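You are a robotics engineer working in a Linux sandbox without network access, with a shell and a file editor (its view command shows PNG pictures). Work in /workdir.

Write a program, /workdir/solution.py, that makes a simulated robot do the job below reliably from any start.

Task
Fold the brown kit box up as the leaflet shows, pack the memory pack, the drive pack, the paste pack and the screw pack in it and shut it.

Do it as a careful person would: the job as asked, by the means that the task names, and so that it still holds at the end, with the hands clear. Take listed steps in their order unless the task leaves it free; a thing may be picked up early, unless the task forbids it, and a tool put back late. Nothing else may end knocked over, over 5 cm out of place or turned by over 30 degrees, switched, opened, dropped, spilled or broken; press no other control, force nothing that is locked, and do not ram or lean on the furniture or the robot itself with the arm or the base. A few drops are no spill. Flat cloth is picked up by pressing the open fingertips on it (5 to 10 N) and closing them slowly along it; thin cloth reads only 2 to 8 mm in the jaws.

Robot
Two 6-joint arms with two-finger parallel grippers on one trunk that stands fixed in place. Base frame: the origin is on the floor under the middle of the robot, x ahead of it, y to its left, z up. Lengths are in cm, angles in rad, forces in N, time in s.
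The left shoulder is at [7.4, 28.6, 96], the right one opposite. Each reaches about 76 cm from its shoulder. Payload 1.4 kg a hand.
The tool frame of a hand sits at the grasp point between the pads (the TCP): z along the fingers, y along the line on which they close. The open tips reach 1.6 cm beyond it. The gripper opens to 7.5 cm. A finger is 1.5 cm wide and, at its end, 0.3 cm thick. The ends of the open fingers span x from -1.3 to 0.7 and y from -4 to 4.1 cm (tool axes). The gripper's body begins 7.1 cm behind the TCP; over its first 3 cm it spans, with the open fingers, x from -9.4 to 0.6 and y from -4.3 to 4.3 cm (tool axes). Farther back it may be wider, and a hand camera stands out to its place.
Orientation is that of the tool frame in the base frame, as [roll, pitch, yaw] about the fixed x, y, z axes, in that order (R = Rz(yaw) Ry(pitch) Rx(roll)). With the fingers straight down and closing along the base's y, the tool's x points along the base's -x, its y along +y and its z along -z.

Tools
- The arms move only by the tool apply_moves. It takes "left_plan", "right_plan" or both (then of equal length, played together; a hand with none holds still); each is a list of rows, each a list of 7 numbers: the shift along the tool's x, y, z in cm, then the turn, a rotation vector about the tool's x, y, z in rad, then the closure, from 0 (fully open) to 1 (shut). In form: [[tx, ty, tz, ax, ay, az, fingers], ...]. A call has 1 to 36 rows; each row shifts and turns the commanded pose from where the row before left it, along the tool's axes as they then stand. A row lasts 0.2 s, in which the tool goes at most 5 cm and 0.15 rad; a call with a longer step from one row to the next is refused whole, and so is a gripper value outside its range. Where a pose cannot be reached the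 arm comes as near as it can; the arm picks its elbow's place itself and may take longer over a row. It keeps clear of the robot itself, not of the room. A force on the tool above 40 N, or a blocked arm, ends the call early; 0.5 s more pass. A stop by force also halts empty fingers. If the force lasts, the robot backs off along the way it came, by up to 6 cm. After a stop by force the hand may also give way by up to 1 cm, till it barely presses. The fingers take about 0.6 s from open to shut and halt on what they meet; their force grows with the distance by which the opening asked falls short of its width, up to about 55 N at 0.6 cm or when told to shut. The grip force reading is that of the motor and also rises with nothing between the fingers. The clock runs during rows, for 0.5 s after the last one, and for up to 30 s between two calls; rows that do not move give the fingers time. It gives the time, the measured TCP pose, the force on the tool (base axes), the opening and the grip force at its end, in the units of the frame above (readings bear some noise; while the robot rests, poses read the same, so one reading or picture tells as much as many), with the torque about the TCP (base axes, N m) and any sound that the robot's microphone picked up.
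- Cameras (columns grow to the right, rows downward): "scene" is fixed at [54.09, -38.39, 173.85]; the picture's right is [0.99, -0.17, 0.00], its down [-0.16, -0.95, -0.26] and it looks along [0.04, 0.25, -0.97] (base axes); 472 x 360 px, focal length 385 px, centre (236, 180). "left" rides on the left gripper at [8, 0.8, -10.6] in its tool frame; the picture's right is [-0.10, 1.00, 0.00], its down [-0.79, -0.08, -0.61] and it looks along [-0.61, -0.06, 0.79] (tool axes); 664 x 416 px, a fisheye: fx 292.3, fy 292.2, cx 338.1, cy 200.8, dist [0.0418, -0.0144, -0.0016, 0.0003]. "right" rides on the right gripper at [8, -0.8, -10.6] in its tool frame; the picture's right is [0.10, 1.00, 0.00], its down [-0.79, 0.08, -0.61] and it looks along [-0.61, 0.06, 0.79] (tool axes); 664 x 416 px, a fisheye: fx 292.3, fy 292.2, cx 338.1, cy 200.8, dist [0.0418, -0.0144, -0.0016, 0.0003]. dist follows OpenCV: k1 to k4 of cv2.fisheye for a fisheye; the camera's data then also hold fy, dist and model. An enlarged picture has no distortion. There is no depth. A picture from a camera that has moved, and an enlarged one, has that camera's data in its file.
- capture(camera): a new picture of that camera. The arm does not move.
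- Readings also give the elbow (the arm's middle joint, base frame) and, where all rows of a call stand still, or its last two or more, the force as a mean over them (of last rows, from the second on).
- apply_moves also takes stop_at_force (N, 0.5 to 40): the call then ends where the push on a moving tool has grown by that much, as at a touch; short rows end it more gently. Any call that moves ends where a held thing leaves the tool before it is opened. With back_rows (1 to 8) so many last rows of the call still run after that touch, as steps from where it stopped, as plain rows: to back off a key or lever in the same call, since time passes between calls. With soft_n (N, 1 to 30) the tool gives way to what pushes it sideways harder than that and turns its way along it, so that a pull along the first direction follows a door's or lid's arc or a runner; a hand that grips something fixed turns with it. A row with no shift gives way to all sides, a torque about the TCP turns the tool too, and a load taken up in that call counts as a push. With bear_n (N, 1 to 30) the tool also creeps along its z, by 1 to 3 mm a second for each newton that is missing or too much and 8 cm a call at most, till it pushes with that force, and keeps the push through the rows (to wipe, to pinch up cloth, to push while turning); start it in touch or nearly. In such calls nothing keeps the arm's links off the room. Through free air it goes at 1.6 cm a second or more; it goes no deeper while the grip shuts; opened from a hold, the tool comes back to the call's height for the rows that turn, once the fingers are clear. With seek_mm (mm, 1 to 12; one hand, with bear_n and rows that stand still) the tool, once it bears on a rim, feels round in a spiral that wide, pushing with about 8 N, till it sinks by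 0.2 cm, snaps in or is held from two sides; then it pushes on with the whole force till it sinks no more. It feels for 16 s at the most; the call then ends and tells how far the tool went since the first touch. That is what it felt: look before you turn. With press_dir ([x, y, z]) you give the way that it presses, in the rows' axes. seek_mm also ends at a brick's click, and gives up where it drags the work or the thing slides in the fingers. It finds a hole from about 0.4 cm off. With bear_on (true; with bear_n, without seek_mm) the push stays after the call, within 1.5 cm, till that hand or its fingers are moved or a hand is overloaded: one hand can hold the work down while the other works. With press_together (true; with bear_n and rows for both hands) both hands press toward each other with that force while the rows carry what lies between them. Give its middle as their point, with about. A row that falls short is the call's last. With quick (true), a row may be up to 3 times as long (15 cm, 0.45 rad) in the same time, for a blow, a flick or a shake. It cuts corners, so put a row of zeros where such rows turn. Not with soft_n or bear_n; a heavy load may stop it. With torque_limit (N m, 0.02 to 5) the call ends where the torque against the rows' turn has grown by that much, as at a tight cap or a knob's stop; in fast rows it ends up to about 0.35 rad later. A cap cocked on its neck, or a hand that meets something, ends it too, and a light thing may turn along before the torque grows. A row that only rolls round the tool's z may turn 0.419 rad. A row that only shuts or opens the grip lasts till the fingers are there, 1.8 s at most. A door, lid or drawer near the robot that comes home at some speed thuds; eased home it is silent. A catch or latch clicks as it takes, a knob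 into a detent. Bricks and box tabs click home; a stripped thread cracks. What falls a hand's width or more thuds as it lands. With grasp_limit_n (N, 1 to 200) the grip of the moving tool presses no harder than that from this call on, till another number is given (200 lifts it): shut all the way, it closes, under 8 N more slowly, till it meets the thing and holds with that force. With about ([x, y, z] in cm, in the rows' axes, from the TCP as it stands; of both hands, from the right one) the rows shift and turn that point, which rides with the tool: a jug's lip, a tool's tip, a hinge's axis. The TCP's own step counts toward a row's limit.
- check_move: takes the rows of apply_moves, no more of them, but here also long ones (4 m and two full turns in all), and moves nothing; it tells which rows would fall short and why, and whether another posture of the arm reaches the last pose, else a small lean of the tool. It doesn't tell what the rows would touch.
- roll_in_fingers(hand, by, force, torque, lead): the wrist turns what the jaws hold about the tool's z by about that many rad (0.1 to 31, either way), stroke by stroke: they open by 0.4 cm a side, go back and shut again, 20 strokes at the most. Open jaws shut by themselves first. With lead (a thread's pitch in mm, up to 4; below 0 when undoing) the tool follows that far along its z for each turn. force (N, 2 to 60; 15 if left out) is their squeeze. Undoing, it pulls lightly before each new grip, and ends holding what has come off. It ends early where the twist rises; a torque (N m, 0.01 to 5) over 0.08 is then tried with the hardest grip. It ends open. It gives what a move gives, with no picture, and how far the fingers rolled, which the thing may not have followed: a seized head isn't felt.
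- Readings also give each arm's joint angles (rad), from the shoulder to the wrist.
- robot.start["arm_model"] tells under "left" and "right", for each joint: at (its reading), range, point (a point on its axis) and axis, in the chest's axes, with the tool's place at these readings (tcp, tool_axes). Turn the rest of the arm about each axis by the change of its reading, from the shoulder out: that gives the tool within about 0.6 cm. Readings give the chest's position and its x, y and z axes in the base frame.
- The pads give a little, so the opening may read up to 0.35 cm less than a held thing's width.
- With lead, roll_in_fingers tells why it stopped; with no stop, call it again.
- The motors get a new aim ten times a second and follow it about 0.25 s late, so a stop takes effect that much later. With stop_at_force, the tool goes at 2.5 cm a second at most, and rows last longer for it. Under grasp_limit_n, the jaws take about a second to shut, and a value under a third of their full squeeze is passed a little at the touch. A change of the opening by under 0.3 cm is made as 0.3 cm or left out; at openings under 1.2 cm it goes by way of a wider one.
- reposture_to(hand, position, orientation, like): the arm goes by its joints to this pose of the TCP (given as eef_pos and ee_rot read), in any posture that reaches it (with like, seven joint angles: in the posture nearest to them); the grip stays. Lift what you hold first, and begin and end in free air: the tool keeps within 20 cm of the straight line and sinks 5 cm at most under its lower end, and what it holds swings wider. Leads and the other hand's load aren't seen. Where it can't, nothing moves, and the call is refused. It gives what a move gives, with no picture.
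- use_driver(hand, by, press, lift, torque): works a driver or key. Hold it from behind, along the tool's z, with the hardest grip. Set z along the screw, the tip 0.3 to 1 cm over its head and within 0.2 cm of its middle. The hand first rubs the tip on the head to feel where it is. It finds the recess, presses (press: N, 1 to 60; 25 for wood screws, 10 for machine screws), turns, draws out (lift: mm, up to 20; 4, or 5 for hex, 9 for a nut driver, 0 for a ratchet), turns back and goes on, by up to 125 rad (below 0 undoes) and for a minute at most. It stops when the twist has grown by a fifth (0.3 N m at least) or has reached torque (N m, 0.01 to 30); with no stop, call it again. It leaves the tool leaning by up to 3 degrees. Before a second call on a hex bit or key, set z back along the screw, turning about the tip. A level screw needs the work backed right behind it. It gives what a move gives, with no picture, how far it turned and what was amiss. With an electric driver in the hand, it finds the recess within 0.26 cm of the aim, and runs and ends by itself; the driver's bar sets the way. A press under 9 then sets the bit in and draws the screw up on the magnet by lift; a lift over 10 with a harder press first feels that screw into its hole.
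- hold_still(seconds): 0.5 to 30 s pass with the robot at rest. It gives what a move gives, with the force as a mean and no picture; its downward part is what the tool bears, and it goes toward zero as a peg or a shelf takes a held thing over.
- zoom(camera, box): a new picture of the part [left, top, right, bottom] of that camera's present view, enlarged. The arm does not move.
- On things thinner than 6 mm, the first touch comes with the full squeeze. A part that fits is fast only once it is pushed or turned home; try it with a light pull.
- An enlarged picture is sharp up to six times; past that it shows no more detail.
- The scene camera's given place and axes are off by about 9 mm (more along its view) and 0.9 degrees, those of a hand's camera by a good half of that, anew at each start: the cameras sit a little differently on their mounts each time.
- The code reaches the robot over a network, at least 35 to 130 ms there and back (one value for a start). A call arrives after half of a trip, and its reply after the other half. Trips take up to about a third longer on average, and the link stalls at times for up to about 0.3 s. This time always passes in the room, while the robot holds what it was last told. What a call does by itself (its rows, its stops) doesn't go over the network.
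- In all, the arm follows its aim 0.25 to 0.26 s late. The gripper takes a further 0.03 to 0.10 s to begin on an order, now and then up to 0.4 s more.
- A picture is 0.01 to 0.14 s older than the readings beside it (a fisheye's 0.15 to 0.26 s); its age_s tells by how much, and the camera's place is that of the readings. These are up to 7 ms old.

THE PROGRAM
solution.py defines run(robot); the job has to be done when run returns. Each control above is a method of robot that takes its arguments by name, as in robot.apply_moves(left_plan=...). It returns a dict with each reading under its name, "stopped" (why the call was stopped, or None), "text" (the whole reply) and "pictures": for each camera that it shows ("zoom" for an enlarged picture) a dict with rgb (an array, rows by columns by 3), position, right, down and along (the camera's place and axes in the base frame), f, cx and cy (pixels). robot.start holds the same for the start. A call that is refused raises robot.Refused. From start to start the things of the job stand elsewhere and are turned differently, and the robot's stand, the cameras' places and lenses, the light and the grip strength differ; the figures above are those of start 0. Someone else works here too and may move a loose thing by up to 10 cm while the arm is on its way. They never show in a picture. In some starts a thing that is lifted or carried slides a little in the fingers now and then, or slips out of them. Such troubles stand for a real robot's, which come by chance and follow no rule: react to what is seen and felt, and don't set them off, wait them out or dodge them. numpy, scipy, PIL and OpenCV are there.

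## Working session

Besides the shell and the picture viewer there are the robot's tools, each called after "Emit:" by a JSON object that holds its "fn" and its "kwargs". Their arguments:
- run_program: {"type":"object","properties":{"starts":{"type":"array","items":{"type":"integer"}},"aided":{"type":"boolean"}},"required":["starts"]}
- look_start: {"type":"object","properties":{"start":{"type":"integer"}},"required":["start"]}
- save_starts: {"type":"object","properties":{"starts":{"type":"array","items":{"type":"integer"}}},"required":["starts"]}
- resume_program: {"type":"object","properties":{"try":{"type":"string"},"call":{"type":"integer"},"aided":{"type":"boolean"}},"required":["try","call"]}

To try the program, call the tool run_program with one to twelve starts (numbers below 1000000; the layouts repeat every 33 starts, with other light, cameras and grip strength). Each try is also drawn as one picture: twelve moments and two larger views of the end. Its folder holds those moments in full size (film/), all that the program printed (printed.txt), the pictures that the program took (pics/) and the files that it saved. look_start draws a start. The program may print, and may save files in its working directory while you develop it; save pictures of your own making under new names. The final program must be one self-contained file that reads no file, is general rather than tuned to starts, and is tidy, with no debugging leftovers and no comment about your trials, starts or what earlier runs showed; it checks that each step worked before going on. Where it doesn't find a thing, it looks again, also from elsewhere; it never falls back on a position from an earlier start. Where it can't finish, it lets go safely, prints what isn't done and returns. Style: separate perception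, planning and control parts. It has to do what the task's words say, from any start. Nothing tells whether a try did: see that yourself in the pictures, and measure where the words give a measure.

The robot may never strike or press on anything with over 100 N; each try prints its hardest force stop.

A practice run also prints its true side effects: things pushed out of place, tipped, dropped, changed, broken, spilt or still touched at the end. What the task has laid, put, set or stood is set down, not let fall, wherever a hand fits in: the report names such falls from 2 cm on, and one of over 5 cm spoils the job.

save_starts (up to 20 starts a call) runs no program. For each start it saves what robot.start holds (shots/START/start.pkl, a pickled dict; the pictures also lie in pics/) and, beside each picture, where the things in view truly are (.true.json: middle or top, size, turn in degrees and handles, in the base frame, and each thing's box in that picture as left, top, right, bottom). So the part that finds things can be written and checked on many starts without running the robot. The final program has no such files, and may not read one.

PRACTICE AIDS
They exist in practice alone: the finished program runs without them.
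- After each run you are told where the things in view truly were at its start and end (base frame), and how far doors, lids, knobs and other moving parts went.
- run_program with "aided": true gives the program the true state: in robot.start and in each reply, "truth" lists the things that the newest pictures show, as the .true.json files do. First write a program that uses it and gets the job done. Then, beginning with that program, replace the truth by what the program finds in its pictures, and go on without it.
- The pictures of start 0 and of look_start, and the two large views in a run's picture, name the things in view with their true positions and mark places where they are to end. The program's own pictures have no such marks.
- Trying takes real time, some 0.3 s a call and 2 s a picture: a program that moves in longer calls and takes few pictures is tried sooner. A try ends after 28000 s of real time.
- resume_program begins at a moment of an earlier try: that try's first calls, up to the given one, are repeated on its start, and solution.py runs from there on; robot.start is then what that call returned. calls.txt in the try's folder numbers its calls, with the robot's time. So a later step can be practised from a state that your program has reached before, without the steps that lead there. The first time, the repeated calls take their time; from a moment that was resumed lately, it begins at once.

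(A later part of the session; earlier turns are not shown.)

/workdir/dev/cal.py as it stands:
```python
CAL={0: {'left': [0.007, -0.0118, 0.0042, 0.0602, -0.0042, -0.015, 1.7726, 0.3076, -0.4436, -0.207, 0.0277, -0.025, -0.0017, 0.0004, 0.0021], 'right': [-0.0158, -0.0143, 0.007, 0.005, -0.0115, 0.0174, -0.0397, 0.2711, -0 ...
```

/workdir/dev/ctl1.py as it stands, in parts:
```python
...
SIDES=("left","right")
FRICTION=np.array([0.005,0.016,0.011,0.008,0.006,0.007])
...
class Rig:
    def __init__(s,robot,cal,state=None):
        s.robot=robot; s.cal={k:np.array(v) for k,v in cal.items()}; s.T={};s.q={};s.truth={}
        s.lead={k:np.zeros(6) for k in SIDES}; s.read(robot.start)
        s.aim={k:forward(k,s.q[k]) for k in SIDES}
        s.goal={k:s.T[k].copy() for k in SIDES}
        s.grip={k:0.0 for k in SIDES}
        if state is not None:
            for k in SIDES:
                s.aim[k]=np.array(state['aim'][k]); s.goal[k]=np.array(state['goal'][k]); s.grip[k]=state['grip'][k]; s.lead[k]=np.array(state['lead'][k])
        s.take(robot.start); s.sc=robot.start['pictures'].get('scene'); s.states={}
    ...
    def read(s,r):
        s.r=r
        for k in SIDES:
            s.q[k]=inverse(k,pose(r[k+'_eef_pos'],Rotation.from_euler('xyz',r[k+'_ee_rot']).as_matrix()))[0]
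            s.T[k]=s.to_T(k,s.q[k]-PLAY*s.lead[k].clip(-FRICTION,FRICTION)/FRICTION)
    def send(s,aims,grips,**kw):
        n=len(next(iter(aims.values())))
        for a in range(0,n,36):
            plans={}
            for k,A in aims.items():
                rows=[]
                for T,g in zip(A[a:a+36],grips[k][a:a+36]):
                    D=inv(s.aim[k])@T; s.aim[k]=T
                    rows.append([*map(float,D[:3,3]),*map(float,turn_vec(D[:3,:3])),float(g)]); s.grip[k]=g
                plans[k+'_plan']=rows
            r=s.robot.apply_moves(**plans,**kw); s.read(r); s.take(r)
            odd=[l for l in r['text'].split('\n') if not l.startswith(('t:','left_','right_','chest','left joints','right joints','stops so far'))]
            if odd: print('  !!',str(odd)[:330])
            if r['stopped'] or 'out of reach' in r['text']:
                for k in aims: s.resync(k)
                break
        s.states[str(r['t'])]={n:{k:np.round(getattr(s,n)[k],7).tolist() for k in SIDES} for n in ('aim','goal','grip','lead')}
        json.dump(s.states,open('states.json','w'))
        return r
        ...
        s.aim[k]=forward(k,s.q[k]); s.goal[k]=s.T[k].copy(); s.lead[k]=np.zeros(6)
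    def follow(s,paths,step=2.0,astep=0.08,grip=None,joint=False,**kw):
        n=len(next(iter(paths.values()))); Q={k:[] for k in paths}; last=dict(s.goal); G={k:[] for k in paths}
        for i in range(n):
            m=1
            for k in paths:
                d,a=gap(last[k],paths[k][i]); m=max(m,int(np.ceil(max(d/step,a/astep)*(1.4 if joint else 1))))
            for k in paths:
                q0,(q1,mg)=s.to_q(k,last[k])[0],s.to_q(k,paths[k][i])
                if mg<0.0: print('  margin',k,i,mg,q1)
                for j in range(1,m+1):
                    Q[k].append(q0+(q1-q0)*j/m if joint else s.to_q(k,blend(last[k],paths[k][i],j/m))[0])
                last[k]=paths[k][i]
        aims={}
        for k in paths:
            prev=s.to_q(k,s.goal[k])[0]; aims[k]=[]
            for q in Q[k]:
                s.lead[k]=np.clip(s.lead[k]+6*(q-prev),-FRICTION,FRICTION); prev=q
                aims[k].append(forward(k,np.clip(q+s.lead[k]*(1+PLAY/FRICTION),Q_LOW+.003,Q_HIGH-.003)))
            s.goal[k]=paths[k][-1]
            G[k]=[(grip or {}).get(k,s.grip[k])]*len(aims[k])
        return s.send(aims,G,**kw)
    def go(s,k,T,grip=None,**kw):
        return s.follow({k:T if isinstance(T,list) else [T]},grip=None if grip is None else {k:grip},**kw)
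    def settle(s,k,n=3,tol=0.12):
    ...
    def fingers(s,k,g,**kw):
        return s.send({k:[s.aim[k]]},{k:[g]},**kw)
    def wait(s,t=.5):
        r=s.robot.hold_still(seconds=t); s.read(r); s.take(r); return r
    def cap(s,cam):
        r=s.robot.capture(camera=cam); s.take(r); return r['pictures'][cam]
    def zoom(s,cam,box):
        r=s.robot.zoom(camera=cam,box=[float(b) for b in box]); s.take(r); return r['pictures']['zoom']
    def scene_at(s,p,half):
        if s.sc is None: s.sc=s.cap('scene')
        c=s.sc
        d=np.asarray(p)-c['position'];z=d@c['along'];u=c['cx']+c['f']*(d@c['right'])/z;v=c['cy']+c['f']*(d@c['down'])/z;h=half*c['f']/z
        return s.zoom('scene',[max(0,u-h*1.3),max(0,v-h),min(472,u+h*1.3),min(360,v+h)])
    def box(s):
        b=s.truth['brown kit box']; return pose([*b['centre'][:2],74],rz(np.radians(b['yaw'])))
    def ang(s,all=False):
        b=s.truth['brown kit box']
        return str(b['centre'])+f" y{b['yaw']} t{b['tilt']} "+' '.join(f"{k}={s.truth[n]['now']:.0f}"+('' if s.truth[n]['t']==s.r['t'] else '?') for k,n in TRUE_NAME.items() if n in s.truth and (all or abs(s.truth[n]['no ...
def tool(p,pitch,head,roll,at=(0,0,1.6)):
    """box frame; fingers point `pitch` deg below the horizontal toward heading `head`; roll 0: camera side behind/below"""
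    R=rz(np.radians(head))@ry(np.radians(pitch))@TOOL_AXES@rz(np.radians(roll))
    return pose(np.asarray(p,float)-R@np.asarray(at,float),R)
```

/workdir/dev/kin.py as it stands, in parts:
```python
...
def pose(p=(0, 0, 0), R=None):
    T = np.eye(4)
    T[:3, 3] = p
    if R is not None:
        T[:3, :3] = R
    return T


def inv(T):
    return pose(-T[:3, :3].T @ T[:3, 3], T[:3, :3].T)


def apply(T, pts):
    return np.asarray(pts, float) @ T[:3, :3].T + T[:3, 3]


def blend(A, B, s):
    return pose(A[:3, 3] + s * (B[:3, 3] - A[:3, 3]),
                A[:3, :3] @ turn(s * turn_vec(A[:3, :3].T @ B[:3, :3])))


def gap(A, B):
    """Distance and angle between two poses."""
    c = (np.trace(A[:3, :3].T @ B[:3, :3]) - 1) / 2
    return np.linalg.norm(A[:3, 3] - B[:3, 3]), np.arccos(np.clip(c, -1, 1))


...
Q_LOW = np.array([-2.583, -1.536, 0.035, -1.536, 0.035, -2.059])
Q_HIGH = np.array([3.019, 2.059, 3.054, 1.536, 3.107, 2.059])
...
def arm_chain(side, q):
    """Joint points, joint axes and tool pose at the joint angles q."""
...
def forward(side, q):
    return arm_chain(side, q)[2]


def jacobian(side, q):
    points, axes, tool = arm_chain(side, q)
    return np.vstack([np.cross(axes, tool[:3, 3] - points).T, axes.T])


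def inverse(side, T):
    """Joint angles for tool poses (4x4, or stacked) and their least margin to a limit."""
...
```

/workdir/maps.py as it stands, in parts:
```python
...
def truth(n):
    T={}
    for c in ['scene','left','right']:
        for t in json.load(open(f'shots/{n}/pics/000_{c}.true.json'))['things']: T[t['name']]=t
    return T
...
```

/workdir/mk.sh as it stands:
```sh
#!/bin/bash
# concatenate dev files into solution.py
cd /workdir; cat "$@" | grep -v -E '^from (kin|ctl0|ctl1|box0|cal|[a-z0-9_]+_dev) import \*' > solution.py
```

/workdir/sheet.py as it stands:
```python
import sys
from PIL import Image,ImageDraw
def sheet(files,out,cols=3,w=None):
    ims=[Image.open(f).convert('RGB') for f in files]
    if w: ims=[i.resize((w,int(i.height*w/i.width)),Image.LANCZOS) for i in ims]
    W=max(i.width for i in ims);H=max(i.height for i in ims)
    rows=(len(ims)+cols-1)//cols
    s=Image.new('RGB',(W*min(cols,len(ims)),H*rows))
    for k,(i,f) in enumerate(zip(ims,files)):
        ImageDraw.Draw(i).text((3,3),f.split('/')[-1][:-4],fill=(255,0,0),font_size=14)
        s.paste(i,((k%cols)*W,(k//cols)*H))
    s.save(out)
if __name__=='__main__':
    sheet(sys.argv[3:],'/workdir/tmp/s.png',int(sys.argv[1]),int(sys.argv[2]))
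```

Emit:
{"fn": "run_program", "kwargs": {"starts": [9], "aided": true}}

```text
start 9: the program ran to its end; ended at 25 s after 22 calls; force stops 0; side effects: none; picture: runs/011_start9/film.png
truly, at the start (base frame, cm): brown kit box middle [45.8, 12.2, 74.1], turned -29.0 degrees; memory pack middle [63.8, -6.5, 75.2], turned -46.0 degrees; brown kit box inside top [45.9, 12.3, 74.3], turned -29.0 degrees; drive pack middle [68.8, -1.6, 75.2], turned -46.0 degrees; paste pack middle [58.7, -11.3, 75.3], turned -46.0 degrees; screw pack middle [53.8, -15.9, 75.3], turned -46.0 degrees; brown kit box left front ear middle [31.5, 10.2, 74.1], turned to -0.0 degrees (shut 90.0, open 0.0); brown kit box left side middle [35.8, 17.8, 74.1], turned to 0.0 degrees (shut 90.0, open 0.0); brown kit box front wall middle [41.7, 4.7, 74.1], turned to -0.0 degrees (shut 90.0, open 0.0); brown kit box wall top middle [40.3, 2.3, 74.1], turned to -0.0 degrees (shut 90.0, open 0.0); brown kit box inner wall middle [39.0, -0.1, 74.1], turned to -0.0 degrees (shut 90.0, open 0.0); brown kit box left back ear middle [39.9, 25.2, 74.1], turned to 0.0 degrees (shut 90.0, open 0.0); brown kit box back wall middle [50.0, 19.7, 74.1], turned to -0.0 degrees (shut 90.0, open 0.0); brown kit box right front ear middle [51.7, -1.1, 74.1], turned to -0.0 degrees (shut 90.0, open 0.0); brown kit box left lid wing middle [45.0, 32.0, 74.1], turned to 0.0 degrees (shut 90.0, open 0.0); brown kit box right side middle [55.9, 6.5, 74.1], turned to 0.0 degrees (shut 90.0, open 0.0)
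truly, at the end (base frame, cm): brown kit box middle [45.6, 12.2, 74.2], turned -29.0 degrees; memory pack middle [63.8, -6.5, 75.2], turned -46.0 degrees; brown kit box inside top [45.7, 12.4, 74.3], turned -29.0 degrees; drive pack middle [68.8, -1.6, 75.2], turned -46.0 degrees; paste pack middle [58.7, -11.3, 75.3], turned -46.0 degrees; screw pack middle [53.8, -15.9, 75.3], turned -46.0 degrees; brown kit box left side middle [35.5, 17.9, 74.2], turned to 0.1 degrees (shut 90.0, open 0.0); brown kit box left back ear middle [39.8, 25.3, 74.2], turned to 0.0 degrees (shut 90.0, open 0.0); brown kit box left front ear middle [31.3, 10.3, 74.2], turned to 0.0 degrees (shut 90.0, open 0.0); brown kit box front wall middle [41.4, 4.7, 74.2], turned to 0.0 degrees (shut 90.0, open 0.0); brown kit box back wall middle [49.8, 19.7, 74.2], turned to 0.0 degrees (shut 90.0, open 0.0); brown kit box wall top middle [40.1, 2.4, 74.2], turned to -0.0 degrees (shut 90.0, open 0.0); brown kit box left lid wing middle [44.8, 32.1, 74.2], turned to 0.0 degrees (shut 90.0, open 0.0); brown kit box inner wall middle [38.7, 0.0, 74.2], turned to -0.0 degrees (shut 90.0, open 0.0); brown kit box lid middle [53.8, 26.7, 74.2], turned to -0.0 degrees (shut 90.0, open 0.0); brown kit box right side middle [55.7, 6.5, 74.2], turned to 0.0 degrees (shut 90.0, open 0.0)
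truly, parts that move: brown kit box left front ear turns from 90 (shut) to 0 (open) degrees: -0 at the start, -0 to -0 on the way, 0 at the end; brown kit box left side turns from 90 (shut) to 0 (open) degrees: 0 at the start, 0 to 0.1 on the way, 0.1 at the end; brown kit box front wall turns from 90 (shut) to 0 (open) degrees: -0 at the start, -0 to -0 on the way, 0 at the end; brown kit box wall top turns from 90 (shut) to 0 (open) degrees: -0 at the start, -0 to -0 on the way, -0 at the end; brown kit box inner wall turns from 90 (shut) to 0 (open) degrees: -0 at the start, -0 to -0 on the way, -0 at the end; brown kit box left back ear turns from 90 (shut) to 0 (open) degrees: 0 at the start, 0 to 0 on the way, 0 at the end; brown kit box back wall turns from 90 (shut) to 0 (open) degrees: -0 at the start, -0 to -0 on the way, 0 at the end; brown kit box right front ear turns from 90 (shut) to 0 (open) degrees: -0 at the start, -0 to -0 on the way, -0 at the end
(array([0.24, 0.56, 2.08, 0.51, 1.55, 1.32]), np.float64(0.7354589765444983)) (array([0.3 , 0.9 , 1.49, 1.2 , 1.64, 1.39]), np.float64(0.3391742269099174))
above 6.3 tip [-8.16 -0.03  1.2 ] F [-1. -1. -2.] w 7.0 0.0 [45.8, 12.2, 74.1] y-29.0 t0 
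press 7.3 tip [-8.36 -0.09  0.32] F [1. 1. 2.] w 7.0 0.0 [45.8, 12.2, 74.1] y-29.0 t0 
press 8.1 tip [-8.35 -0.06  0.23] F [-0.  0.  5.] w 7.0 0.1 [45.8, 12.2, 74.1] y-29.0 t0 
press 8.9 tip [-8.34 -0.07  0.21] F [-1.  0.  7.] w 6.98 0.1 [45.8, 12.2, 74.1] y-29.0 t0 
press 9.7 tip [-8.36 -0.2   0.16] F [-3. -1. 11.] w 7.0 0.0 [45.9, 12.2, 74.1] y-29.0 t0 
close 11.1 tip [-8.71 -0.19  0.17] F [-1.  0. 10.] w 5.94 1.1 [45.6, 12.3, 74.1] y-29.0 t0 
close 12.1 tip [-8.82 -0.12  0.17] F [-2.  0. 11.] w 5.56 1.5 [45.5, 12.3, 74.1] y-30.0 t0 
close 13.1 tip [-8.93 -0.14  0.15] F [-3. -1. 10.] w 5.26 5.1 [45.5, 12.3, 74.1] y-30.0 t0 
lean 5 14.6 tip [-8.87 -0.08  0.15] F [-4.  1.  7.] w 4.82 0.0 [45.6, 12.3, 74.1] y-30.0 t0 
lean 12 15.7 tip [-9.05 -0.1   0.17] F [-5.  0.  6.] w 5.12 0.1 [45.6, 12.2, 74.1] y-30.0 t0 
lean 19 16.7 tip [-9.09 -0.11  0.22] F [-4.  0.  6.] w 5.12 0.0 [45.6, 12.2, 74.1] y-30.0 t0 
lean 26 17.7 tip [-9.07 -0.11  0.22] F [-7. -0.  7.] w 5.12 0.1 [45.6, 12.2, 74.1] y-30.0 t0 
open 19.3 tip [-12.35  -0.15   2.11] F [0. 0. 3.] w 7.48 0.1 [45.6, 12.2, 74.1] y-29.0 t0 
wait 22.9 tip [-12.35  -0.15   2.11] F [0. 0. 3.] w 7.48 0.1 [45.6, 12.2, 74.1] y-29.0 t0 
up 24.7 tip [-11.74  -0.05   7.98] F [ 0. -1. -0.] w 7.5 0.1 [45.6, 12.2, 74.2] y-29.0 t0 
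up 24.7 tip [-11.74  -0.05   7.98] F [ 0. -1. -0.] w 7.5 0.1 [45.6, 12.2, 74.2] y-29.0 t0
```

```bash
cd /workdir; ls runs/011_start9/pics | head -20; python3 sheet.py 2 664 $(ls runs/011_start9/pics/*left.png | tail -3) $(ls runs/011_start9/pics/*zoom*.png | head -1)
```

```text
000_left.json
000_left.png
000_right.json
000_right.png
000_scene.json
000_scene.png
009_left.json
009_left.png
014_left.json
014_left.png
020_left.json
020_left.png
021_zoom.json
021_zoom.png
026_zoom.json
026_zoom.png
```

View /workdir/tmp/s.png

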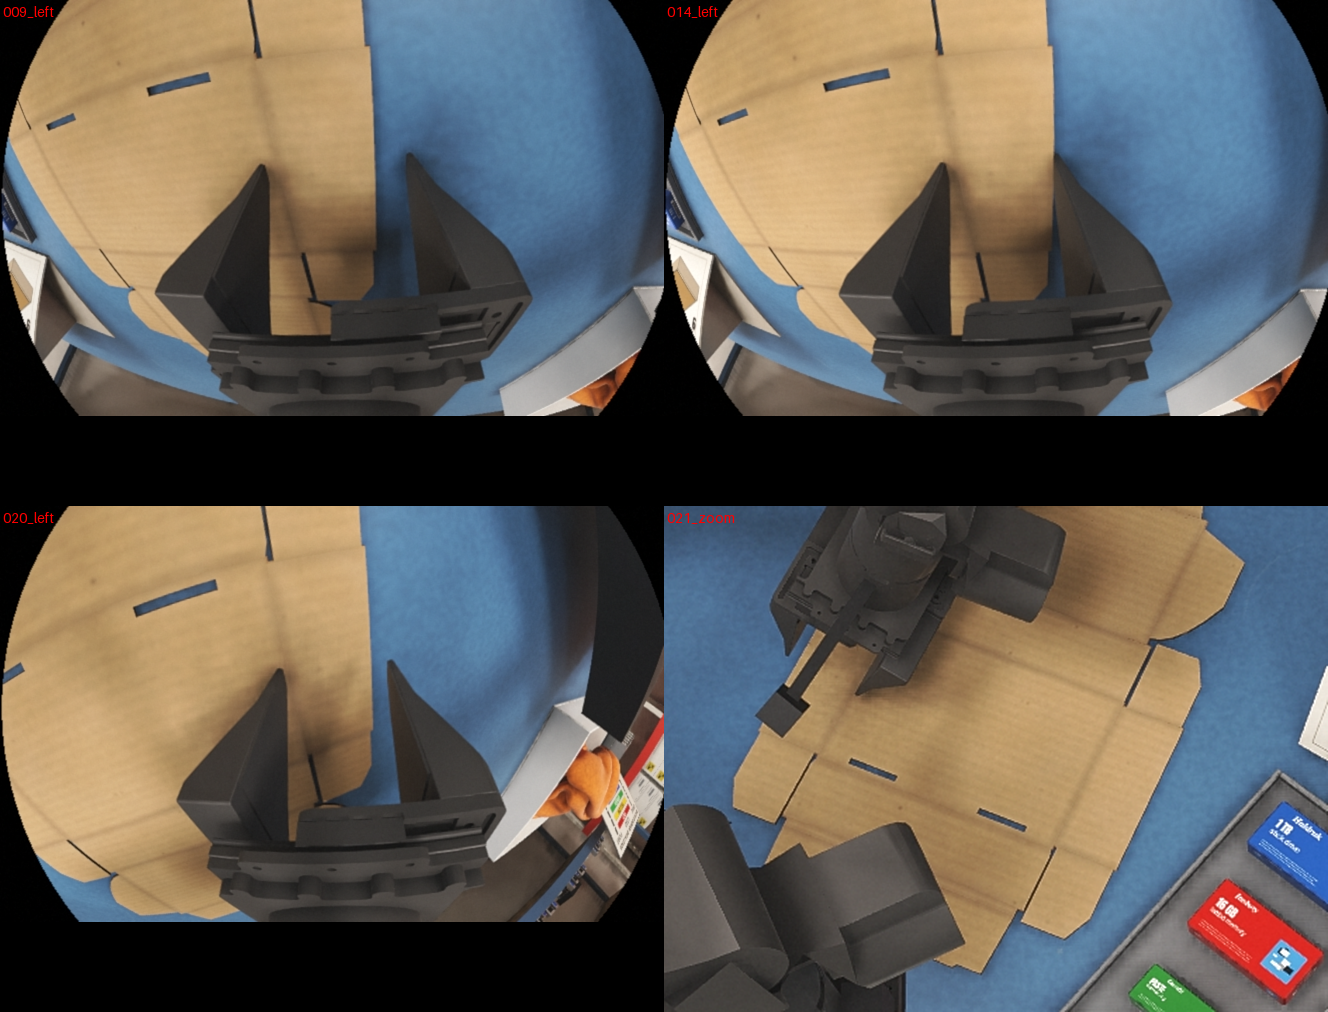

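```bash
cd /workdir; cat > dev/e5.py <<'E'
def run(robot):
    g=Rig(robot,CAL[9]); B=g.box()
    def rep(tag,k,at=(0,0,1.6)): print(tag,'tip',apply(inv(g.box())@g.T[k],at)[::2],'F',(B[:3,:3].T@g.r[k+'_ft_force']).round(0)[::2],'w',g.r[k+'_grip_width'],g.r[k+'_finger_force'],g.ang()[12:])
    Rh=lambda z:B@tool([2,-1,z],62,90,0)
    def Lh(u,z,p,w=7.0): return g.box()@tool([u,0,z],p,0,-90,(0,w/2,1.6))
    g.follow({'left':[Lh(-15,6,80)],'right':[Rh(8)]},joint=True,grip={'right':1,'left':1-7/7.5})
    g.go('right',Rh(1.5)); g.settle('right'); g.go('right',[Rh(.3),Rh(-1.5)],step=.5); rep('press','right')
    tip=lambda:(0,g.r['left_grip_width']/2,1.6)
    for p,dz,cl in ((88,-.3,1.6),(78,-.3,2.0),(65,-.3,2.0)):
        print('---',p,dz,cl)
        g.go('left',Lh(-14.3,1.0,p),grip=1-7/7.5); g.settle('left')
        T0=Lh(-14.3,dz,p)
        g.go('left',T0,step=.3); rep('down','left',tip())
        g.fingers('left',1-(7-cl)/7.5,grasp_limit_n=20); rep('close','left',tip())
        g.zoom('left',[330,110,460,210])
        for z in (.3,.6,1.0,1.6):
            g.go('left',pose([0,0,z])@T0,step=.15); rep(f'lift{z}','left',tip())
        g.cap('left')
        g.fingers('left',1-7/7.5); g.go('left',Lh(-15.5,2,p)); rep('off','left',tip())
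E
./mk.sh dev/kin.py dev/box0.py dev/cal.py dev/ctl1.py dev/e5.py
```

```text
(no output)
```

Emit:
{"fn": "run_program", "kwargs": {"starts": [9], "aided": true}}

```text
start 9: the program ran to its end; ended at 49 s after 44 calls; force stops 0; side effects: kit box is still touched; picture: runs/012_start9/film.png
truly, at the start (base frame, cm): brown kit box middle [45.8, 12.2, 74.1], turned -29.0 degrees; memory pack middle [63.8, -6.5, 75.2], turned -46.0 degrees; brown kit box inside top [45.9, 12.3, 74.3], turned -29.0 degrees; drive pack middle [68.8, -1.6, 75.2], turned -46.0 degrees; paste pack middle [58.7, -11.3, 75.3], turned -46.0 degrees; screw pack middle [53.8, -15.9, 75.3], turned -46.0 degrees; brown kit box left front ear middle [31.5, 10.2, 74.1], turned to -0.0 degrees (shut 90.0, open 0.0); brown kit box left side middle [35.8, 17.8, 74.1], turned to 0.0 degrees (shut 90.0, open 0.0); brown kit box front wall middle [41.7, 4.7, 74.1], turned to -0.0 degrees (shut 90.0, open 0.0); brown kit box wall top middle [40.3, 2.3, 74.1], turned to -0.0 degrees (shut 90.0, open 0.0); brown kit box inner wall middle [39.0, -0.1, 74.1], turned to -0.0 degrees (shut 90.0, open 0.0); brown kit box left back ear middle [39.9, 25.2, 74.1], turned to 0.0 degrees (shut 90.0, open 0.0); brown kit box back wall middle [50.0, 19.7, 74.1], turned to -0.0 degrees (shut 90.0, open 0.0); brown kit box right front ear middle [51.7, -1.1, 74.1], turned to -0.0 degrees (shut 90.0, open 0.0); brown kit box left lid wing middle [45.0, 32.0, 74.1], turned to 0.0 degrees (shut 90.0, open 0.0); brown kit box right side middle [55.9, 6.5, 74.1], turned to 0.0 degrees (shut 90.0, open 0.0)
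truly, at the end (base frame, cm): brown kit box middle [46.2, 12.5, 74.1], turned -29.0 degrees; memory pack middle [63.8, -6.5, 75.2], turned -46.0 degrees; brown kit box inside top [46.3, 12.6, 74.3], turned -29.0 degrees; drive pack middle [68.8, -1.6, 75.2], turned -46.0 degrees; paste pack middle [58.7, -11.3, 75.3], turned -46.0 degrees; screw pack middle [53.8, -15.9, 75.3], turned -46.0 degrees; brown kit box left side middle [36.1, 18.1, 74.2], turned to 1.4 degrees (shut 90.0, open 0.0); brown kit box front wall middle [42.0, 5.0, 74.2], turned to 0.0 degrees (shut 90.0, open 0.0); brown kit box wall top middle [40.7, 2.6, 74.2], turned to -0.0 degrees (shut 90.0, open 0.0); brown kit box left back ear middle [40.3, 25.5, 74.2], turned to 0.0 degrees (shut 90.0, open 0.0); brown kit box left front ear middle [31.9, 10.5, 74.2], turned to 0.0 degrees (shut 90.0, open 0.0); brown kit box right side middle [56.3, 6.9, 74.2], turned to 0.0 degrees (shut 90.0, open 0.0); brown kit box back wall middle [50.4, 20.0, 74.1], turned to 0.0 degrees (shut 90.0, open 0.0); brown kit box right front ear middle [52.0, -0.8, 74.2], turned to 0.0 degrees (shut 90.0, open 0.0); brown kit box inner wall middle [39.4, 0.2, 74.2], turned to -0.0 degrees (shut 90.0, open 0.0); brown kit box right back ear middle [60.4, 14.3, 74.2], turned to 0.0 degrees (shut 90.0, open 0.0)
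truly, parts that move: brown kit box left front ear turns from 90 (shut) to 0 (open) degrees: -0 at the start, -0 to -0 on the way, 0 at the end; brown kit box left side turns from 90 (shut) to 0 (open) degrees: 0 at the start, 0 to 1.7 on the way, 1.4 at the end; brown kit box front wall turns from 90 (shut) to 0 (open) degrees: -0 at the start, -0 to -0 on the way, 0 at the end; brown kit box wall top turns from 90 (shut) to 0 (open) degrees: -0 at the start, -0 to -0 on the way, -0 at the end; brown kit box inner wall turns from 90 (shut) to 0 (open) degrees: -0 at the start, -0 to -0 on the way, -0 at the end; brown kit box left back ear turns from 90 (shut) to 0 (open) degrees: 0 at the start, 0 to 0 on the way, 0 at the end; brown kit box back wall turns from 90 (shut) to 0 (open) degrees: -0 at the start, -0 to -0 on the way, 0 at the end; brown kit box right front ear turns from 90 (shut) to 0 (open) degrees: -0 at the start, -0 to -0 on the way, 0 at the end
press tip [1.79 0.23] F [-1.  6.] w 0.0 38.0  74.1] y-29.0 t0 
--- 88 -0.3 1.6
down tip [-14.54  -0.  ] F [-1.  6.] w 7.0 0.0  74.1] y-29.0 t0 
close tip [-13.75   0.02] F [-2.  6.] w 5.36 4.2  74.1] y-29.0 t0 sideL=1
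lift0.3 tip [-13.8    0.06] F [ 0. -3.] w 5.32 0.2  74.1] y-29.0 t0 sideL=2
lift0.6 tip [-13.43   0.46] F [-3.  0.] w 5.3 0.1  74.1] y-29.0 t0 sideL=1
lift1.0 tip [-13.41   0.83] F [ 1. -2.] w 5.3 0.0  74.1] y-29.0 t0 sideL=1
lift1.6 tip [-13.58   1.38] F [-0. -2.] w 5.3 0.0  74.1] y-29.0 t0 sideL=1
off tip [-15.75   2.07] F [ 4. -1.] w 7.0 0.2  74.1] y-29.0 t0 sideL=1
--- 78 -0.3 2.0
down tip [-14.66  -0.02] F [-1.  8.] w 7.0 0.1  74.1] y-29.0 t0 sideL=1
close tip [-14.18  -0.02] F [-2.  6.] w 5.0 0.7  74.1] y-29.0 t0 sideL=1
lift0.3 tip [-14.06   0.13] F [-1. -2.] w 5.0 0.1  74.1] y-29.0 t0 sideL=1
lift0.6 tip [-13.48   0.64] F [-0. -2.] w 5.0 0.0  74.1] y-29.0 t0 sideL=1
lift1.0 tip [-13.26   1.01] F [-0. -3.] w 5.0 0.0  74.1] y-29.0 t0 sideL=1
lift1.6 tip [-13.22   1.6 ] F [ 0. -3.] w 5.0 0.1  74.1] y-29.0 t0 sideL=1
off tip [-15.67   2.02] F [ 4. -2.] w 7.0 0.0  74.1] y-29.0 t0 sideL=1
--- 65 -0.3 2.0
down tip [-14.57   0.06] F [-4. 14.] w 7.0 0.0  74.1] y-29.0 t0 sideL=1
close tip [-14.15   0.09] F [-3.  7.] w 5.22 0.0  74.1] y-29.0 t0 sideL=1
lift0.3 tip [-13.93   0.23] F [-1. -2.] w 4.92 0.1  74.1] y-29.0 t0 sideL=1
lift0.6 tip [-13.36   0.8 ] F [-1. -3.] w 4.92 0.1  74.1] y-29.0 t0 sideL=1
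lift1.0 tip [-13.24   1.28] F [ 0. -4.] w 4.92 0.1  74.1] y-29.0 t0 sideL=1
lift1.6 tip [-13.24   1.86] F [-1. -2.] w 4.92 0.0  74.1] y-29.0 t0 sideL=1
off tip [-15.55   2.09] F [ 3. -2.] w 7.02 0.1  74.1] y-29.0 t0 sideL=1
```

```bash
cd /workdir; python3 sheet.py 3 440 $(ls runs/012_start9/pics/*zoom*.png)
```

```text
(no output)
```

View /workdir/tmp/s.png

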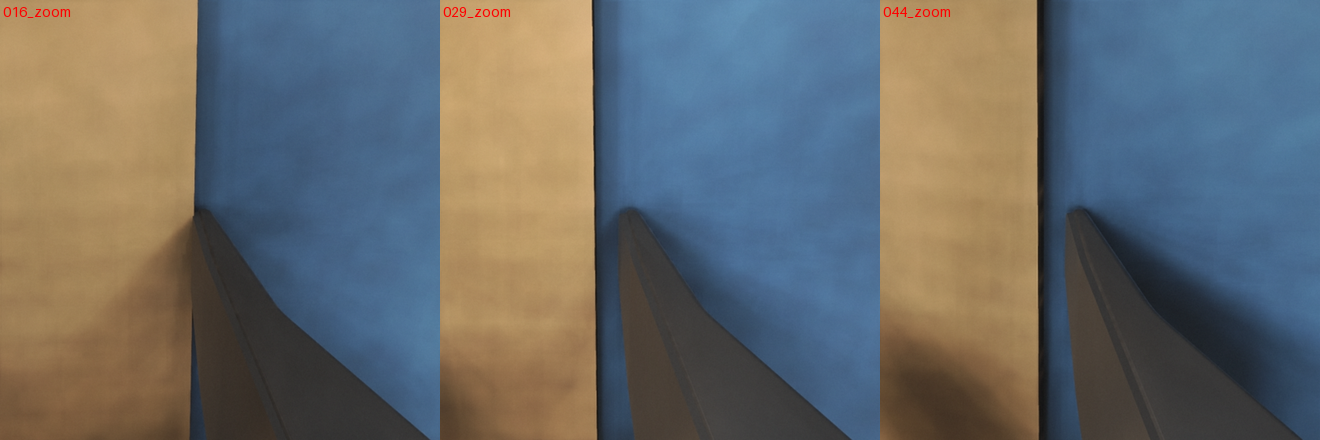

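```bash
cd /workdir; python3 - <<'E'
s=open('dev/ctl1.py').read()
s=s.replace("            odd=[l for l","            open('log.txt','a').write(json.dumps({k:[inverse(k,s.aim[k])[0].tolist(),s.q[k].tolist(),r[k+'_ft_force'],r[k+'_ft_torque']] for k in SIDES},default=lambda o:o.tolist())+'\\n')\n            odd=[l for l")
s=s.replace("def follow(s,paths,step=2.0,astep=0.08,grip=None,joint=False,**kw):","def follow(s,paths,step=2.0,astep=0.08,grip=None,joint=False,push=None,**kw):")
s=s.replace("""            for q in Q[k]:
                s.lead[k]=np.clip(s.lead[k]+6*(q-prev),-FRICTION,FRICTION); prev=q
                aims[k].append(forward(k,np.clip(q+s.lead[k]*(1+PLAY/FRICTION),Q_LOW+.003,Q_HIGH-.003)))
""","""            F0=s.push[k]; F1=np.asarray((push or {}).get(k,F0),float); s.push[k]=F1
            for i,q in enumerate(Q[k]):
                s.lead[k]=np.clip(s.lead[k]+6*(q-prev),-FRICTION,FRICTION); prev=q
                P,A,T=arm_chain(k,q); F=F0+(F1-F0)*min(1,(i+1)/min(3,len(Q[k])))
                tau=np.cross(A,apply(T,s.at[k])-P)@F/100
                aims[k].append(forward(k,np.clip(q+tau/KQ+s.lead[k]*(1+PLAY/FRICTION),Q_LOW+.003,Q_HIGH-.003)))
""")
s=s.replace("        s.grip={k:0.0 for k in SIDES}\n","        s.grip={k:0.0 for k in SIDES}; s.push={k:np.zeros(3) for k in SIDES}; s.at={k:np.array([0,0,1.6]) for k in SIDES}\n")
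s=s.replace("def go(s,k,T,grip=None,**kw):","def go(s,k,T,grip=None,push=None,**kw):").replace("grip=None if grip is None else {k:grip},**kw)","grip=None if grip is None else {k:grip},push=None if push is None else {k:push},**kw)")
s=s.replace("SAG=np","KQ=np.array([80,80,80,10,10,10.])\nSAG=np",1)
open('dev/ctl1.py','w').write(s)
E
cat > dev/e5.py <<'E'
def run(robot):
    g=Rig(robot,CAL[9]); B=g.box(); R=B[:3,:3]
    def rep(tag,k,at=(0,0,1.6)): print(tag,'tip',apply(inv(g.box())@g.T[k],at)[::2],'F',(B[:3,:3].T@g.r[k+'_ft_force']).round(0)[::2],g.ang()[1:11],g.ang()[26:])
    Rh=lambda z:B@tool([2,-1,z],62,90,0)
    w=4.0
    def Lh(u,z,p): return g.box()@tool([u,0,z],p,0,-90,(0,w/2,1.6))
    g.at['left']=np.array([0,w/2,1.6])
    g.follow({'left':[Lh(-15,6,80)],'right':[Rh(8)]},joint=True,grip={'right':1,'left':1-w/7.5})
    g.go('right',Rh(1.5)); g.settle('right'); g.go('right',[Rh(.28)],step=.5); g.go('right',[Rh(.28)]*3,push=[0,0,-12]); rep('press','right')
    tip=lambda:(0,g.r['left_grip_width']/2,1.6)
    for p,f in ((80,4),(65,4),(50,4),(65,7)):
        print('---',p,f)
        g.go('left',Lh(-14.8,1.0,p)); g.settle('left')
        g.go('left',[Lh(-14.8,0.05,p)]*2,step=.3,push=[0,0,-1.5]); rep('down','left',tip())
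        g.go('left',[Lh(-13.93,0.05,p)]*3,step=.2,push=R@[f,0,-1.5]); rep('edge','left',tip())
        g.zoom('left',[330,110,460,210])
        for a in (4,10,20):
            c,s=np.cos(np.radians(a)),np.sin(np.radians(a))
            g.go('left',Lh(-9.15-4.78*c,.05+4.78*s,p),step=.1,push=R@[f*c,0,-f*s]); rep(f'lift{a}','left',tip())
        g.cap('left')
        g.go('left',Lh(-15.5,2,p),push=[0,0,0]); rep('off','left',tip())
E
./mk.sh dev/kin.py dev/box0.py dev/cal.py dev/ctl1.py dev/e5.py
```

```text
(no output)
```

Emit:
{"fn": "run_program", "kwargs": {"starts": [9], "aided": true}}

```text
start 9: the program crashed; ended at 24 s after 19 calls; force stops 0; side effects: kit box is still touched; picture: runs/013_start9/film.png
truly, at the start (base frame, cm): brown kit box middle [45.8, 12.2, 74.1], turned -29.0 degrees; memory pack middle [63.8, -6.5, 75.2], turned -46.0 degrees; brown kit box inside top [45.9, 12.3, 74.3], turned -29.0 degrees; drive pack middle [68.8, -1.6, 75.2], turned -46.0 degrees; paste pack middle [58.7, -11.3, 75.3], turned -46.0 degrees; screw pack middle [53.8, -15.9, 75.3], turned -46.0 degrees; brown kit box left front ear middle [31.5, 10.2, 74.1], turned to -0.0 degrees (shut 90.0, open 0.0); brown kit box left side middle [35.8, 17.8, 74.1], turned to 0.0 degrees (shut 90.0, open 0.0); brown kit box front wall middle [41.7, 4.7, 74.1], turned to -0.0 degrees (shut 90.0, open 0.0); brown kit box wall top middle [40.3, 2.3, 74.1], turned to -0.0 degrees (shut 90.0, open 0.0); brown kit box inner wall middle [39.0, -0.1, 74.1], turned to -0.0 degrees (shut 90.0, open 0.0); brown kit box left back ear middle [39.9, 25.2, 74.1], turned to 0.0 degrees (shut 90.0, open 0.0); brown kit box back wall middle [50.0, 19.7, 74.1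], turned to -0.0 degrees (shut 90.0, open 0.0); brown kit box right front ear middle [51.7, -1.1, 74.1], turned to -0.0 degrees (shut 90.0, open 0.0); brown kit box left lid wing middle [45.0, 32.0, 74.1], turned to 0.0 degrees (shut 90.0, open 0.0); brown kit box right side middle [55.9, 6.5, 74.1], turned to 0.0 degrees (shut 90.0, open 0.0)
truly, at the end (base frame, cm): brown kit box middle [45.9, 12.1, 74.1], turned -29.0 degrees; memory pack middle [63.8, -6.5, 75.2], turned -46.0 degrees; brown kit box inside top [46.0, 12.3, 74.3], turned -29.0 degrees; drive pack middle [68.8, -1.6, 75.2], turned -46.0 degrees; paste pack middle [58.7, -11.3, 75.3], turned -46.0 degrees; screw pack middle [53.8, -15.9, 75.3], turned -46.0 degrees; brown kit box left side middle [35.8, 17.8, 74.1], turned to -0.0 degrees (shut 90.0, open 0.0); brown kit box front wall middle [41.7, 4.7, 74.2], turned to 0.0 degrees (shut 90.0, open 0.0); brown kit box left back ear middle [40.0, 25.2, 74.2], turned to 0.0 degrees (shut 90.0, open 0.0); brown kit box wall top middle [40.4, 2.3, 74.2], turned to -0.0 degrees (shut 90.0, open 0.0); brown kit box right side middle [56.0, 6.5, 74.2], turned to 0.0 degrees (shut 90.0, open 0.0); brown kit box back wall middle [50.1, 19.6, 74.1], turned to 0.0 degrees (shut 90.0, open 0.0); brown kit box left front ear middle [31.5, 10.2, 74.2], turned to 0.0 degrees (shut 90.0, open 0.0); brown kit box right front ear middle [51.7, -1.1, 74.2], turned to 0.0 degrees (shut 90.0, open 0.0); brown kit box inner wall middle [39.0, -0.1, 74.2], turned to -0.0 degrees (shut 90.0, open 0.0); brown kit box right back ear middle [60.1, 13.9, 74.2], turned to 0.0 degrees (shut 90.0, open 0.0)
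truly, parts that move: brown kit box left front ear turns from 90 (shut) to 0 (open) degrees: -0 at the start, -0 to -0 on the way, 0 at the end; brown kit box left side turns from 90 (shut) to 0 (open) degrees: 0 at the start, 0 to 7.4 on the way, -0 at the end; brown kit box front wall turns from 90 (shut) to 0 (open) degrees: -0 at the start, -0 to -0 on the way, 0 at the end; brown kit box wall top turns from 90 (shut) to 0 (open) degrees: -0 at the start, -0 to -0 on the way, -0 at the end; brown kit box inner wall turns from 90 (shut) to 0 (open) degrees: -0 at the start, -0 to -0 on the way, -0 at the end; brown kit box left back ear turns from 90 (shut) to 0 (open) degrees: 0 at the start, 0 to 0 on the way, 0 at the end; brown kit box back wall turns from 90 (shut) to 0 (open) degrees: -0 at the start, -0 to -0 on the way, 0 at the end; brown kit box right front ear turns from 90 (shut) to 0 (open) degrees: -0 at the start, -0 to -0 on the way, 0 at the end
press tip [ 1.93 -0.08] F [ 0. 14.] 45.8, 12.2 t0 
--- 80 4
down tip [-15.37  -0.02] F [-1.  6.] 45.8, 12.2 t0 
edge tip [-13.66   0.06] F [-7.  3.] 45.9, 12.1 t0 
lift4 tip [-13.65   0.36] F [-3. -4.] 45.9, 12.1 t0 sideL=4
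lift10 tip [-13.65   0.68] F [-3. -4.] 45.9, 12.1 t0 sideL=7
lift20 tip [-10.57   2.42] F [-0. -2.] 45.9, 12.1 t0 
Traceback (most recent call last):
  File "solution.py", line 307, in run
    g.go('left',Lh(-15.5,2,p),push=[0,0,0]); rep('off','left',tip())
    ~~~~^^^^^^^^^^^^^^^^^^^^^^^^^^^^^^^^^^^
  File "solution.py", line 255, in go
    return s.follow({k:T if isinstance(T,list) else [T]},grip=None if grip is None else {k:grip},push=None if push is None else {k:push},**kw)
           ~~~~~~~~^^^^^^^^^^^^^^^^^^^^^^^^^^^^^^^^^^^^^^^^^^^^^^^^^^^^^^^^^^^^^^^^^^^^^^^^^^^^^^^^^^^^^^^^^^^^^^^^^^^^^^^^^^^^^^^^^^^^^^^^^^^
  File "solution.py", line 253, in follow
    return s.send(aims,G,**kw)
           ~~~~~~^^^^^^^^^^^^^
  File "solution.py", line 218, in send
    r=s.robot.apply_moves(**plans,**kw); s.read(r); s.take(r)
Refused: row 1 steps farther than a row can; nothing moved
```

```bash
cd /workdir; python3 - <<'E'
import sys; sys.path.insert(0,'dev')
from kin import *
import json
np.set_printoptions(precision=3,suppress=True,linewidth=150)
X=[];Y=[]
for l in open('runs/013_start9/log.txt'):
    d=json.loads(l)
    for k in d:
        qc,q,F,M=map(np.array,d[k]); J=jacobian(k,q); J[:3]/=100
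        X.append(qc-q); Y.append(-J.T@np.r_[F,M])
X=np.array(X);Y=np.array(Y)
for j in range(6):
    a=np.polyfit(X[:,j],Y[:,j],1); print(j,a,np.std(Y[:,j]-np.polyval(a,X[:,j])),np.std(X[:,j]))
s=open('dev/ctl1.py').read()
s=s.replace("""        n=len(next(iter(aims.values())))
        for a in range(0,n,36):""","""        A2={k:[] for k in aims}; G2={k:[] for k in aims}; last=dict(s.aim)
        for i in range(len(next(iter(aims.values())))):
            m=max(int(np.ceil(max(d/4.8,a/.14,1e-3))) for d,a in (gap(last[k],aims[k][i]) for k in aims))
            for k in aims:
                A2[k]+=[blend(last[k],aims[k][i],(j+1)/m) for j in range(m)]; G2[k]+=[grips[k][i]]*m; last[k]=aims[k][i]
        aims,grips=A2,G2
        n=len(next(iter(aims.values())))
        for a in range(0,n,36):""")
open('dev/ctl1.py','w').write(s)
E
```

```text
0 [37.125  0.139] 0.278500933172638 0.004132902345627857
1 [74.04   0.373] 0.9409251248168092 0.0491648283077977
2 [90.059  0.028] 0.5930964368923116 0.027400549780691928
3 [12.784  0.104] 0.7012664575576644 0.05797881454360172
4 [ 8.573 -0.031] 0.15060153556192873 0.010780889799474377
5 [ 5.41  -0.013] 0.09095603964379992 0.007482882602699129
```

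```bash
cd /workdir; cat > dev/e5.py <<'E'
def run(robot):
    g=Rig(robot,CAL[9]); B=g.box(); R=B[:3,:3]
    def rep(tag,k,at=(0,0,1.6)): print(tag,'tip',apply(inv(g.box())@g.T[k],at)[::2],'F',(B[:3,:3].T@g.r[k+'_ft_force']).round(0)[::2],g.ang()[26:],g.truth['left side']['now'])
    Rh=lambda z:B@tool([2,-1,z],62,90,0)
    w=4.0
    def Lh(u,z,p): return g.box()@tool([u,0,z],p,0,-90,(0,w/2,1.6))
    g.at['left']=np.array([0,w/2,1.6])
    g.follow({'left':[Lh(-15,6,80)],'right':[Rh(8)]},joint=True,grip={'right':1,'left':1-w/7.5})
    g.go('right',Rh(1.5)); g.settle('right'); g.go('right',[Rh(.28)],step=.5); g.go('right',[Rh(.28)]*3,push=[0,0,-8]); rep('press','right')
    tip=lambda:(0,g.r['left_grip_width']/2,1.6)
    p,f=65,4
    for i in range(3):
        g.go('left',Lh(-14.8,1.0,p),push=[0,0,0]); g.settle('left')
        g.go('left',[Lh(-14.8,0.1,p)]*2,step=.3,push=[0,0,-1]); rep('down','left',tip())
        g.go('left',[Lh(-13.93,0.1,p)]*3,step=.2,push=R@[f,0,-1]); rep('edge','left',tip())
        g.go('left',Lh(-13.9,.7,p),step=.2,push=R@[f,0,0]); rep(f'lift','left',tip())
        g.go('left',[Lh(-13.9,.7,p)]*3,push=[0,0,0]); rep('ease','left',tip())
        g.go('left',Lh(-15.5,.7,p)); rep('off','left',tip())
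        g.wait(2); rep('wait','left',tip())
        if g.truth['left side']['now']>3.5: break
    g.zoom('left',[330,110,460,210])
    p=55
    g.go('left',Lh(-15,1.0,p)); g.settle('left'); g.go('left',[Lh(-14.8,0.15,p)]*2,step=.3); rep('down','left',tip())
    g.go('left',[Lh(-12.5,0.2,p)],step=.3); rep('under','left',tip())
    g.cap('left')
    for a in (30,50,70,90,110,130):
        def P(a,r=3.7,p=55): 
            a=np.radians(a); return Lh(-9.15-r*np.cos(a)-.15*np.sin(a),.14+r*np.sin(a)-.15*np.cos(a),p)
        g.go('left',[P(b) for b in range(10,a+1,10) if b>=g.truth['left side']['now']-10],step=.7); rep(f'fold {a}','left',tip())
        g.go('left',[P(b) for b in range(a,max(a-70,0),-10)],step=.7); rep(' release','left',tip()); g.wait(5); rep(' wait','left',tip())
    g.scene_at(B[:3,3],18)
E
./mk.sh dev/kin.py dev/box0.py dev/cal.py dev/ctl1.py dev/e5.py
```

```text
(no output)
```

Emit:
{"fn": "run_program", "kwargs": {"starts": [9], "aided": true}}

```text
start 9: the program ran to its end; ended at 112 s after 59 calls; force stops 1, the hardest at 46 N; side effects: kit box is still touched; picture: runs/014_start9/film.png
truly, at the start (base frame, cm): brown kit box middle [45.8, 12.2, 74.1], turned -29.0 degrees; memory pack middle [63.8, -6.5, 75.2], turned -46.0 degrees; brown kit box inside top [45.9, 12.3, 74.3], turned -29.0 degrees; drive pack middle [68.8, -1.6, 75.2], turned -46.0 degrees; paste pack middle [58.7, -11.3, 75.3], turned -46.0 degrees; screw pack middle [53.8, -15.9, 75.3], turned -46.0 degrees; brown kit box left front ear middle [31.5, 10.2, 74.1], turned to -0.0 degrees (shut 90.0, open 0.0); brown kit box left side middle [35.8, 17.8, 74.1], turned to 0.0 degrees (shut 90.0, open 0.0); brown kit box front wall middle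 [41.7, 4.7, 74.1], turned to -0.0 degrees (shut 90.0, open 0.0); brown kit box wall top middle [40.3, 2.3, 74.1], turned to -0.0 degrees (shut 90.0, open 0.0); brown kit box inner wall middle [39.0, -0.1, 74.1], turned to -0.0 degrees (shut 90.0, open 0.0); brown kit box left back ear middle [39.9, 25.2, 74.1], turned to 0.0 degrees (shut 90.0, open 0.0); brown kit box back wall middle [50.0, 19.7, 74.1], turned to -0.0 degrees (shut 90.0, open 0.0); brown kit box right front ear middle [51.7, -1.1, 74.1], turned to -0.0 degrees (shut 90.0, open 0.0); brown kit box left lid wing middle [45.0, 32.0, 74.1], turned to 0.0 degrees (shut 90.0, open 0.0); brown kit box right side middle [55.9, 6.5, 74.1], turned to 0.0 degrees (shut 90.0, open 0.0)
truly, at the end (base frame, cm): brown kit box middle [46.4, 12.0, 74.2], turned -29.0 degrees; memory pack middle [63.8, -6.5, 75.2], turned -46.0 degrees; brown kit box inside top [46.4, 12.2, 74.3], turned -29.0 degrees; drive pack middle [68.8, -1.6, 75.2], turned -46.0 degrees; paste pack middle [58.7, -11.3, 75.3], turned -46.0 degrees; screw pack middle [53.8, -15.9, 75.3], turned -46.0 degrees; brown kit box left side middle [36.3, 17.7, 74.1], turned to -0.0 degrees (shut 90.0, open 0.0); brown kit box front wall middle [42.2, 4.5, 74.2], turned to 0.0 degrees (shut 90.0, open 0.0); brown kit box wall top middle [40.8, 2.2, 74.2], turned to -0.0 degrees (shut 90.0, open 0.0); brown kit box left front ear middle [32.0, 10.0, 74.2], turned to 0.0 degrees (shut 90.0, open 0.0); brown kit box back wall middle [50.5, 19.5, 74.1], turned to -0.0 degrees (shut 90.0, open 0.0); brown kit box left back ear middle [40.4, 25.1, 74.2], turned to 0.0 degrees (shut 90.0, open 0.0); brown kit box right side middle [56.5, 6.4, 74.2], turned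 to -0.0 degrees (shut 90.0, open 0.0); brown kit box inner wall middle [39.5, -0.2, 74.2], turned to -0.0 degrees (shut 90.0, open 0.0); brown kit box right front ear middle [52.2, -1.2, 74.2], turned to 0.0 degrees (shut 90.0, open 0.0); brown kit box right back ear middle [60.6, 13.9, 74.2], turned to 0.0 degrees (shut 90.0, open 0.0)
truly, parts that move: brown kit box left front ear turns from 90 (shut) to 0 (open) degrees: -0 at the start, -0 to -0 on the way, 0 at the end; brown kit box left side turns from 90 (shut) to 0 (open) degrees: 0 at the start, 0 to 0 on the way, -0 at the end; brown kit box front wall turns from 90 (shut) to 0 (open) degrees: -0 at the start, -0 to -0 on the way, 0 at the end; brown kit box wall top turns from 90 (shut) to 0 (open) degrees: -0 at the start, -0 to -0 on the way, -0 at the end; brown kit box inner wall turns from 90 (shut) to 0 (open) degrees: -0 at the start, -0 to -0 on the way, -0 at the end; brown kit box left back ear turns from 90 (shut) to 0 (open) degrees: 0 at the start, 0 to 0 on the way, 0 at the end; brown kit box back wall turns from 90 (shut) to 0 (open) degrees: -0 at the start, -0 to -0 on the way, -0 at the end; brown kit box right front ear turns from 90 (shut) to 0 (open) degrees: -0 at the start, -0 to -0 on the way, 0 at the end
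press tip [1.86 0.12] F [ 2. 11.] t0  0.0
down tip [-15.28   0.09] F [-2. 11.] t0  0.0
edge tip [-15.12   0.17] F [-14.  15.] t0  0.0
lift tip [-10.7    2.31] F [ 1. -1.] t0  0.0
ease tip [-13.04   1.37] F [ 2. -1.] t0  0.0
off tip [-15.65   0.77] F [ 4. -2.] t0  0.0
wait tip [-15.68   0.76] F [ 3. -2.] t0  0.0
down tip [-15.41   0.09] F [-4. 14.] t0  0.0
edge tip [-11.53   1.06] F [-3.  1.] t0  0.0
lift tip [-10.58   2.33] F [-0. -2.] t0  0.0
ease tip [-12.96   1.38] F [-2.  1.] t0  0.0
off tip [-15.58   0.64] F [ 4. -0.] t0  0.0
wait tip [-15.58   0.62] F [ 1. -2.] t0  0.0
down tip [-15.35   0.1 ] F [-3. 11.] t0  0.0
edge tip [-11.43   1.25] F [-3.  3.] t0  0.0
lift tip [-10.59   2.39] F [ 0. -3.] t0  0.0
ease tip [-12.98   1.35] F [ 2. -1.] t0  0.0
off tip [-15.69   0.65] F [ 1. -3.] t0  0.0
wait tip [-15.69   0.65] F [ 1. -2.] t0  0.0
down tip [-15.27   0.21] F [-11.  17.] t0  0.0
  !! ['stopped in row 6 (left hand): the force on the tool passed its limit at 46 N (the readings are from after the stop); the commanded pose is now the measured one']
under tip [-15.3    0.24] F [-1.  2.] t0  0.0
fold 30 tip [-12.49   1.85] F [ 0. -2.] t0  0.0
 release tip [-12.93   0.52] F [-2.  5.] t0  -0.0
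 wait tip [-12.92   0.52] F [0. 5.] t0  -0.0
fold 50 tip [-11.53   3.07] F [-1. -4.] t0  -0.0
 release tip [-13.    0.5] F [0. 4.] t0  -0.0
 wait tip [-13.01   0.49] F [-0.  4.] t0  -0.0
fold 70 tip [-10.37   3.67] F [-0. -3.] t0  -0.0
 release tip [-12.96   0.5 ] F [0. 4.] t0  -0.0
 wait tip [-12.96   0.51] F [-1.  4.] t0  -0.0
fold 90 tip [-9.3   3.57] F [-3.  1.] t0  -0.0
 release tip [-12.75   1.5 ] F [-1.  5.] t0  -0.0
 wait tip [-12.78   1.46] F [1. 3.] t0  -0.0
fold 110 tip [-7.93  3.54] F [-3.  1.] t0  -0.0
 release tip [-11.81   2.61] F [1. 2.] t0  -0.0
 wait tip [-11.86   2.58] F [1. 2.] t0  -0.0
fold 130 tip [-6.8   2.91] F [-3.  1.] t0  -0.0
 release tip [-10.55   3.52] F [ 2. -2.] t0  -0.0
 wait tip [-10.57   3.52] F [ 2. -2.] t0  -0.0
```

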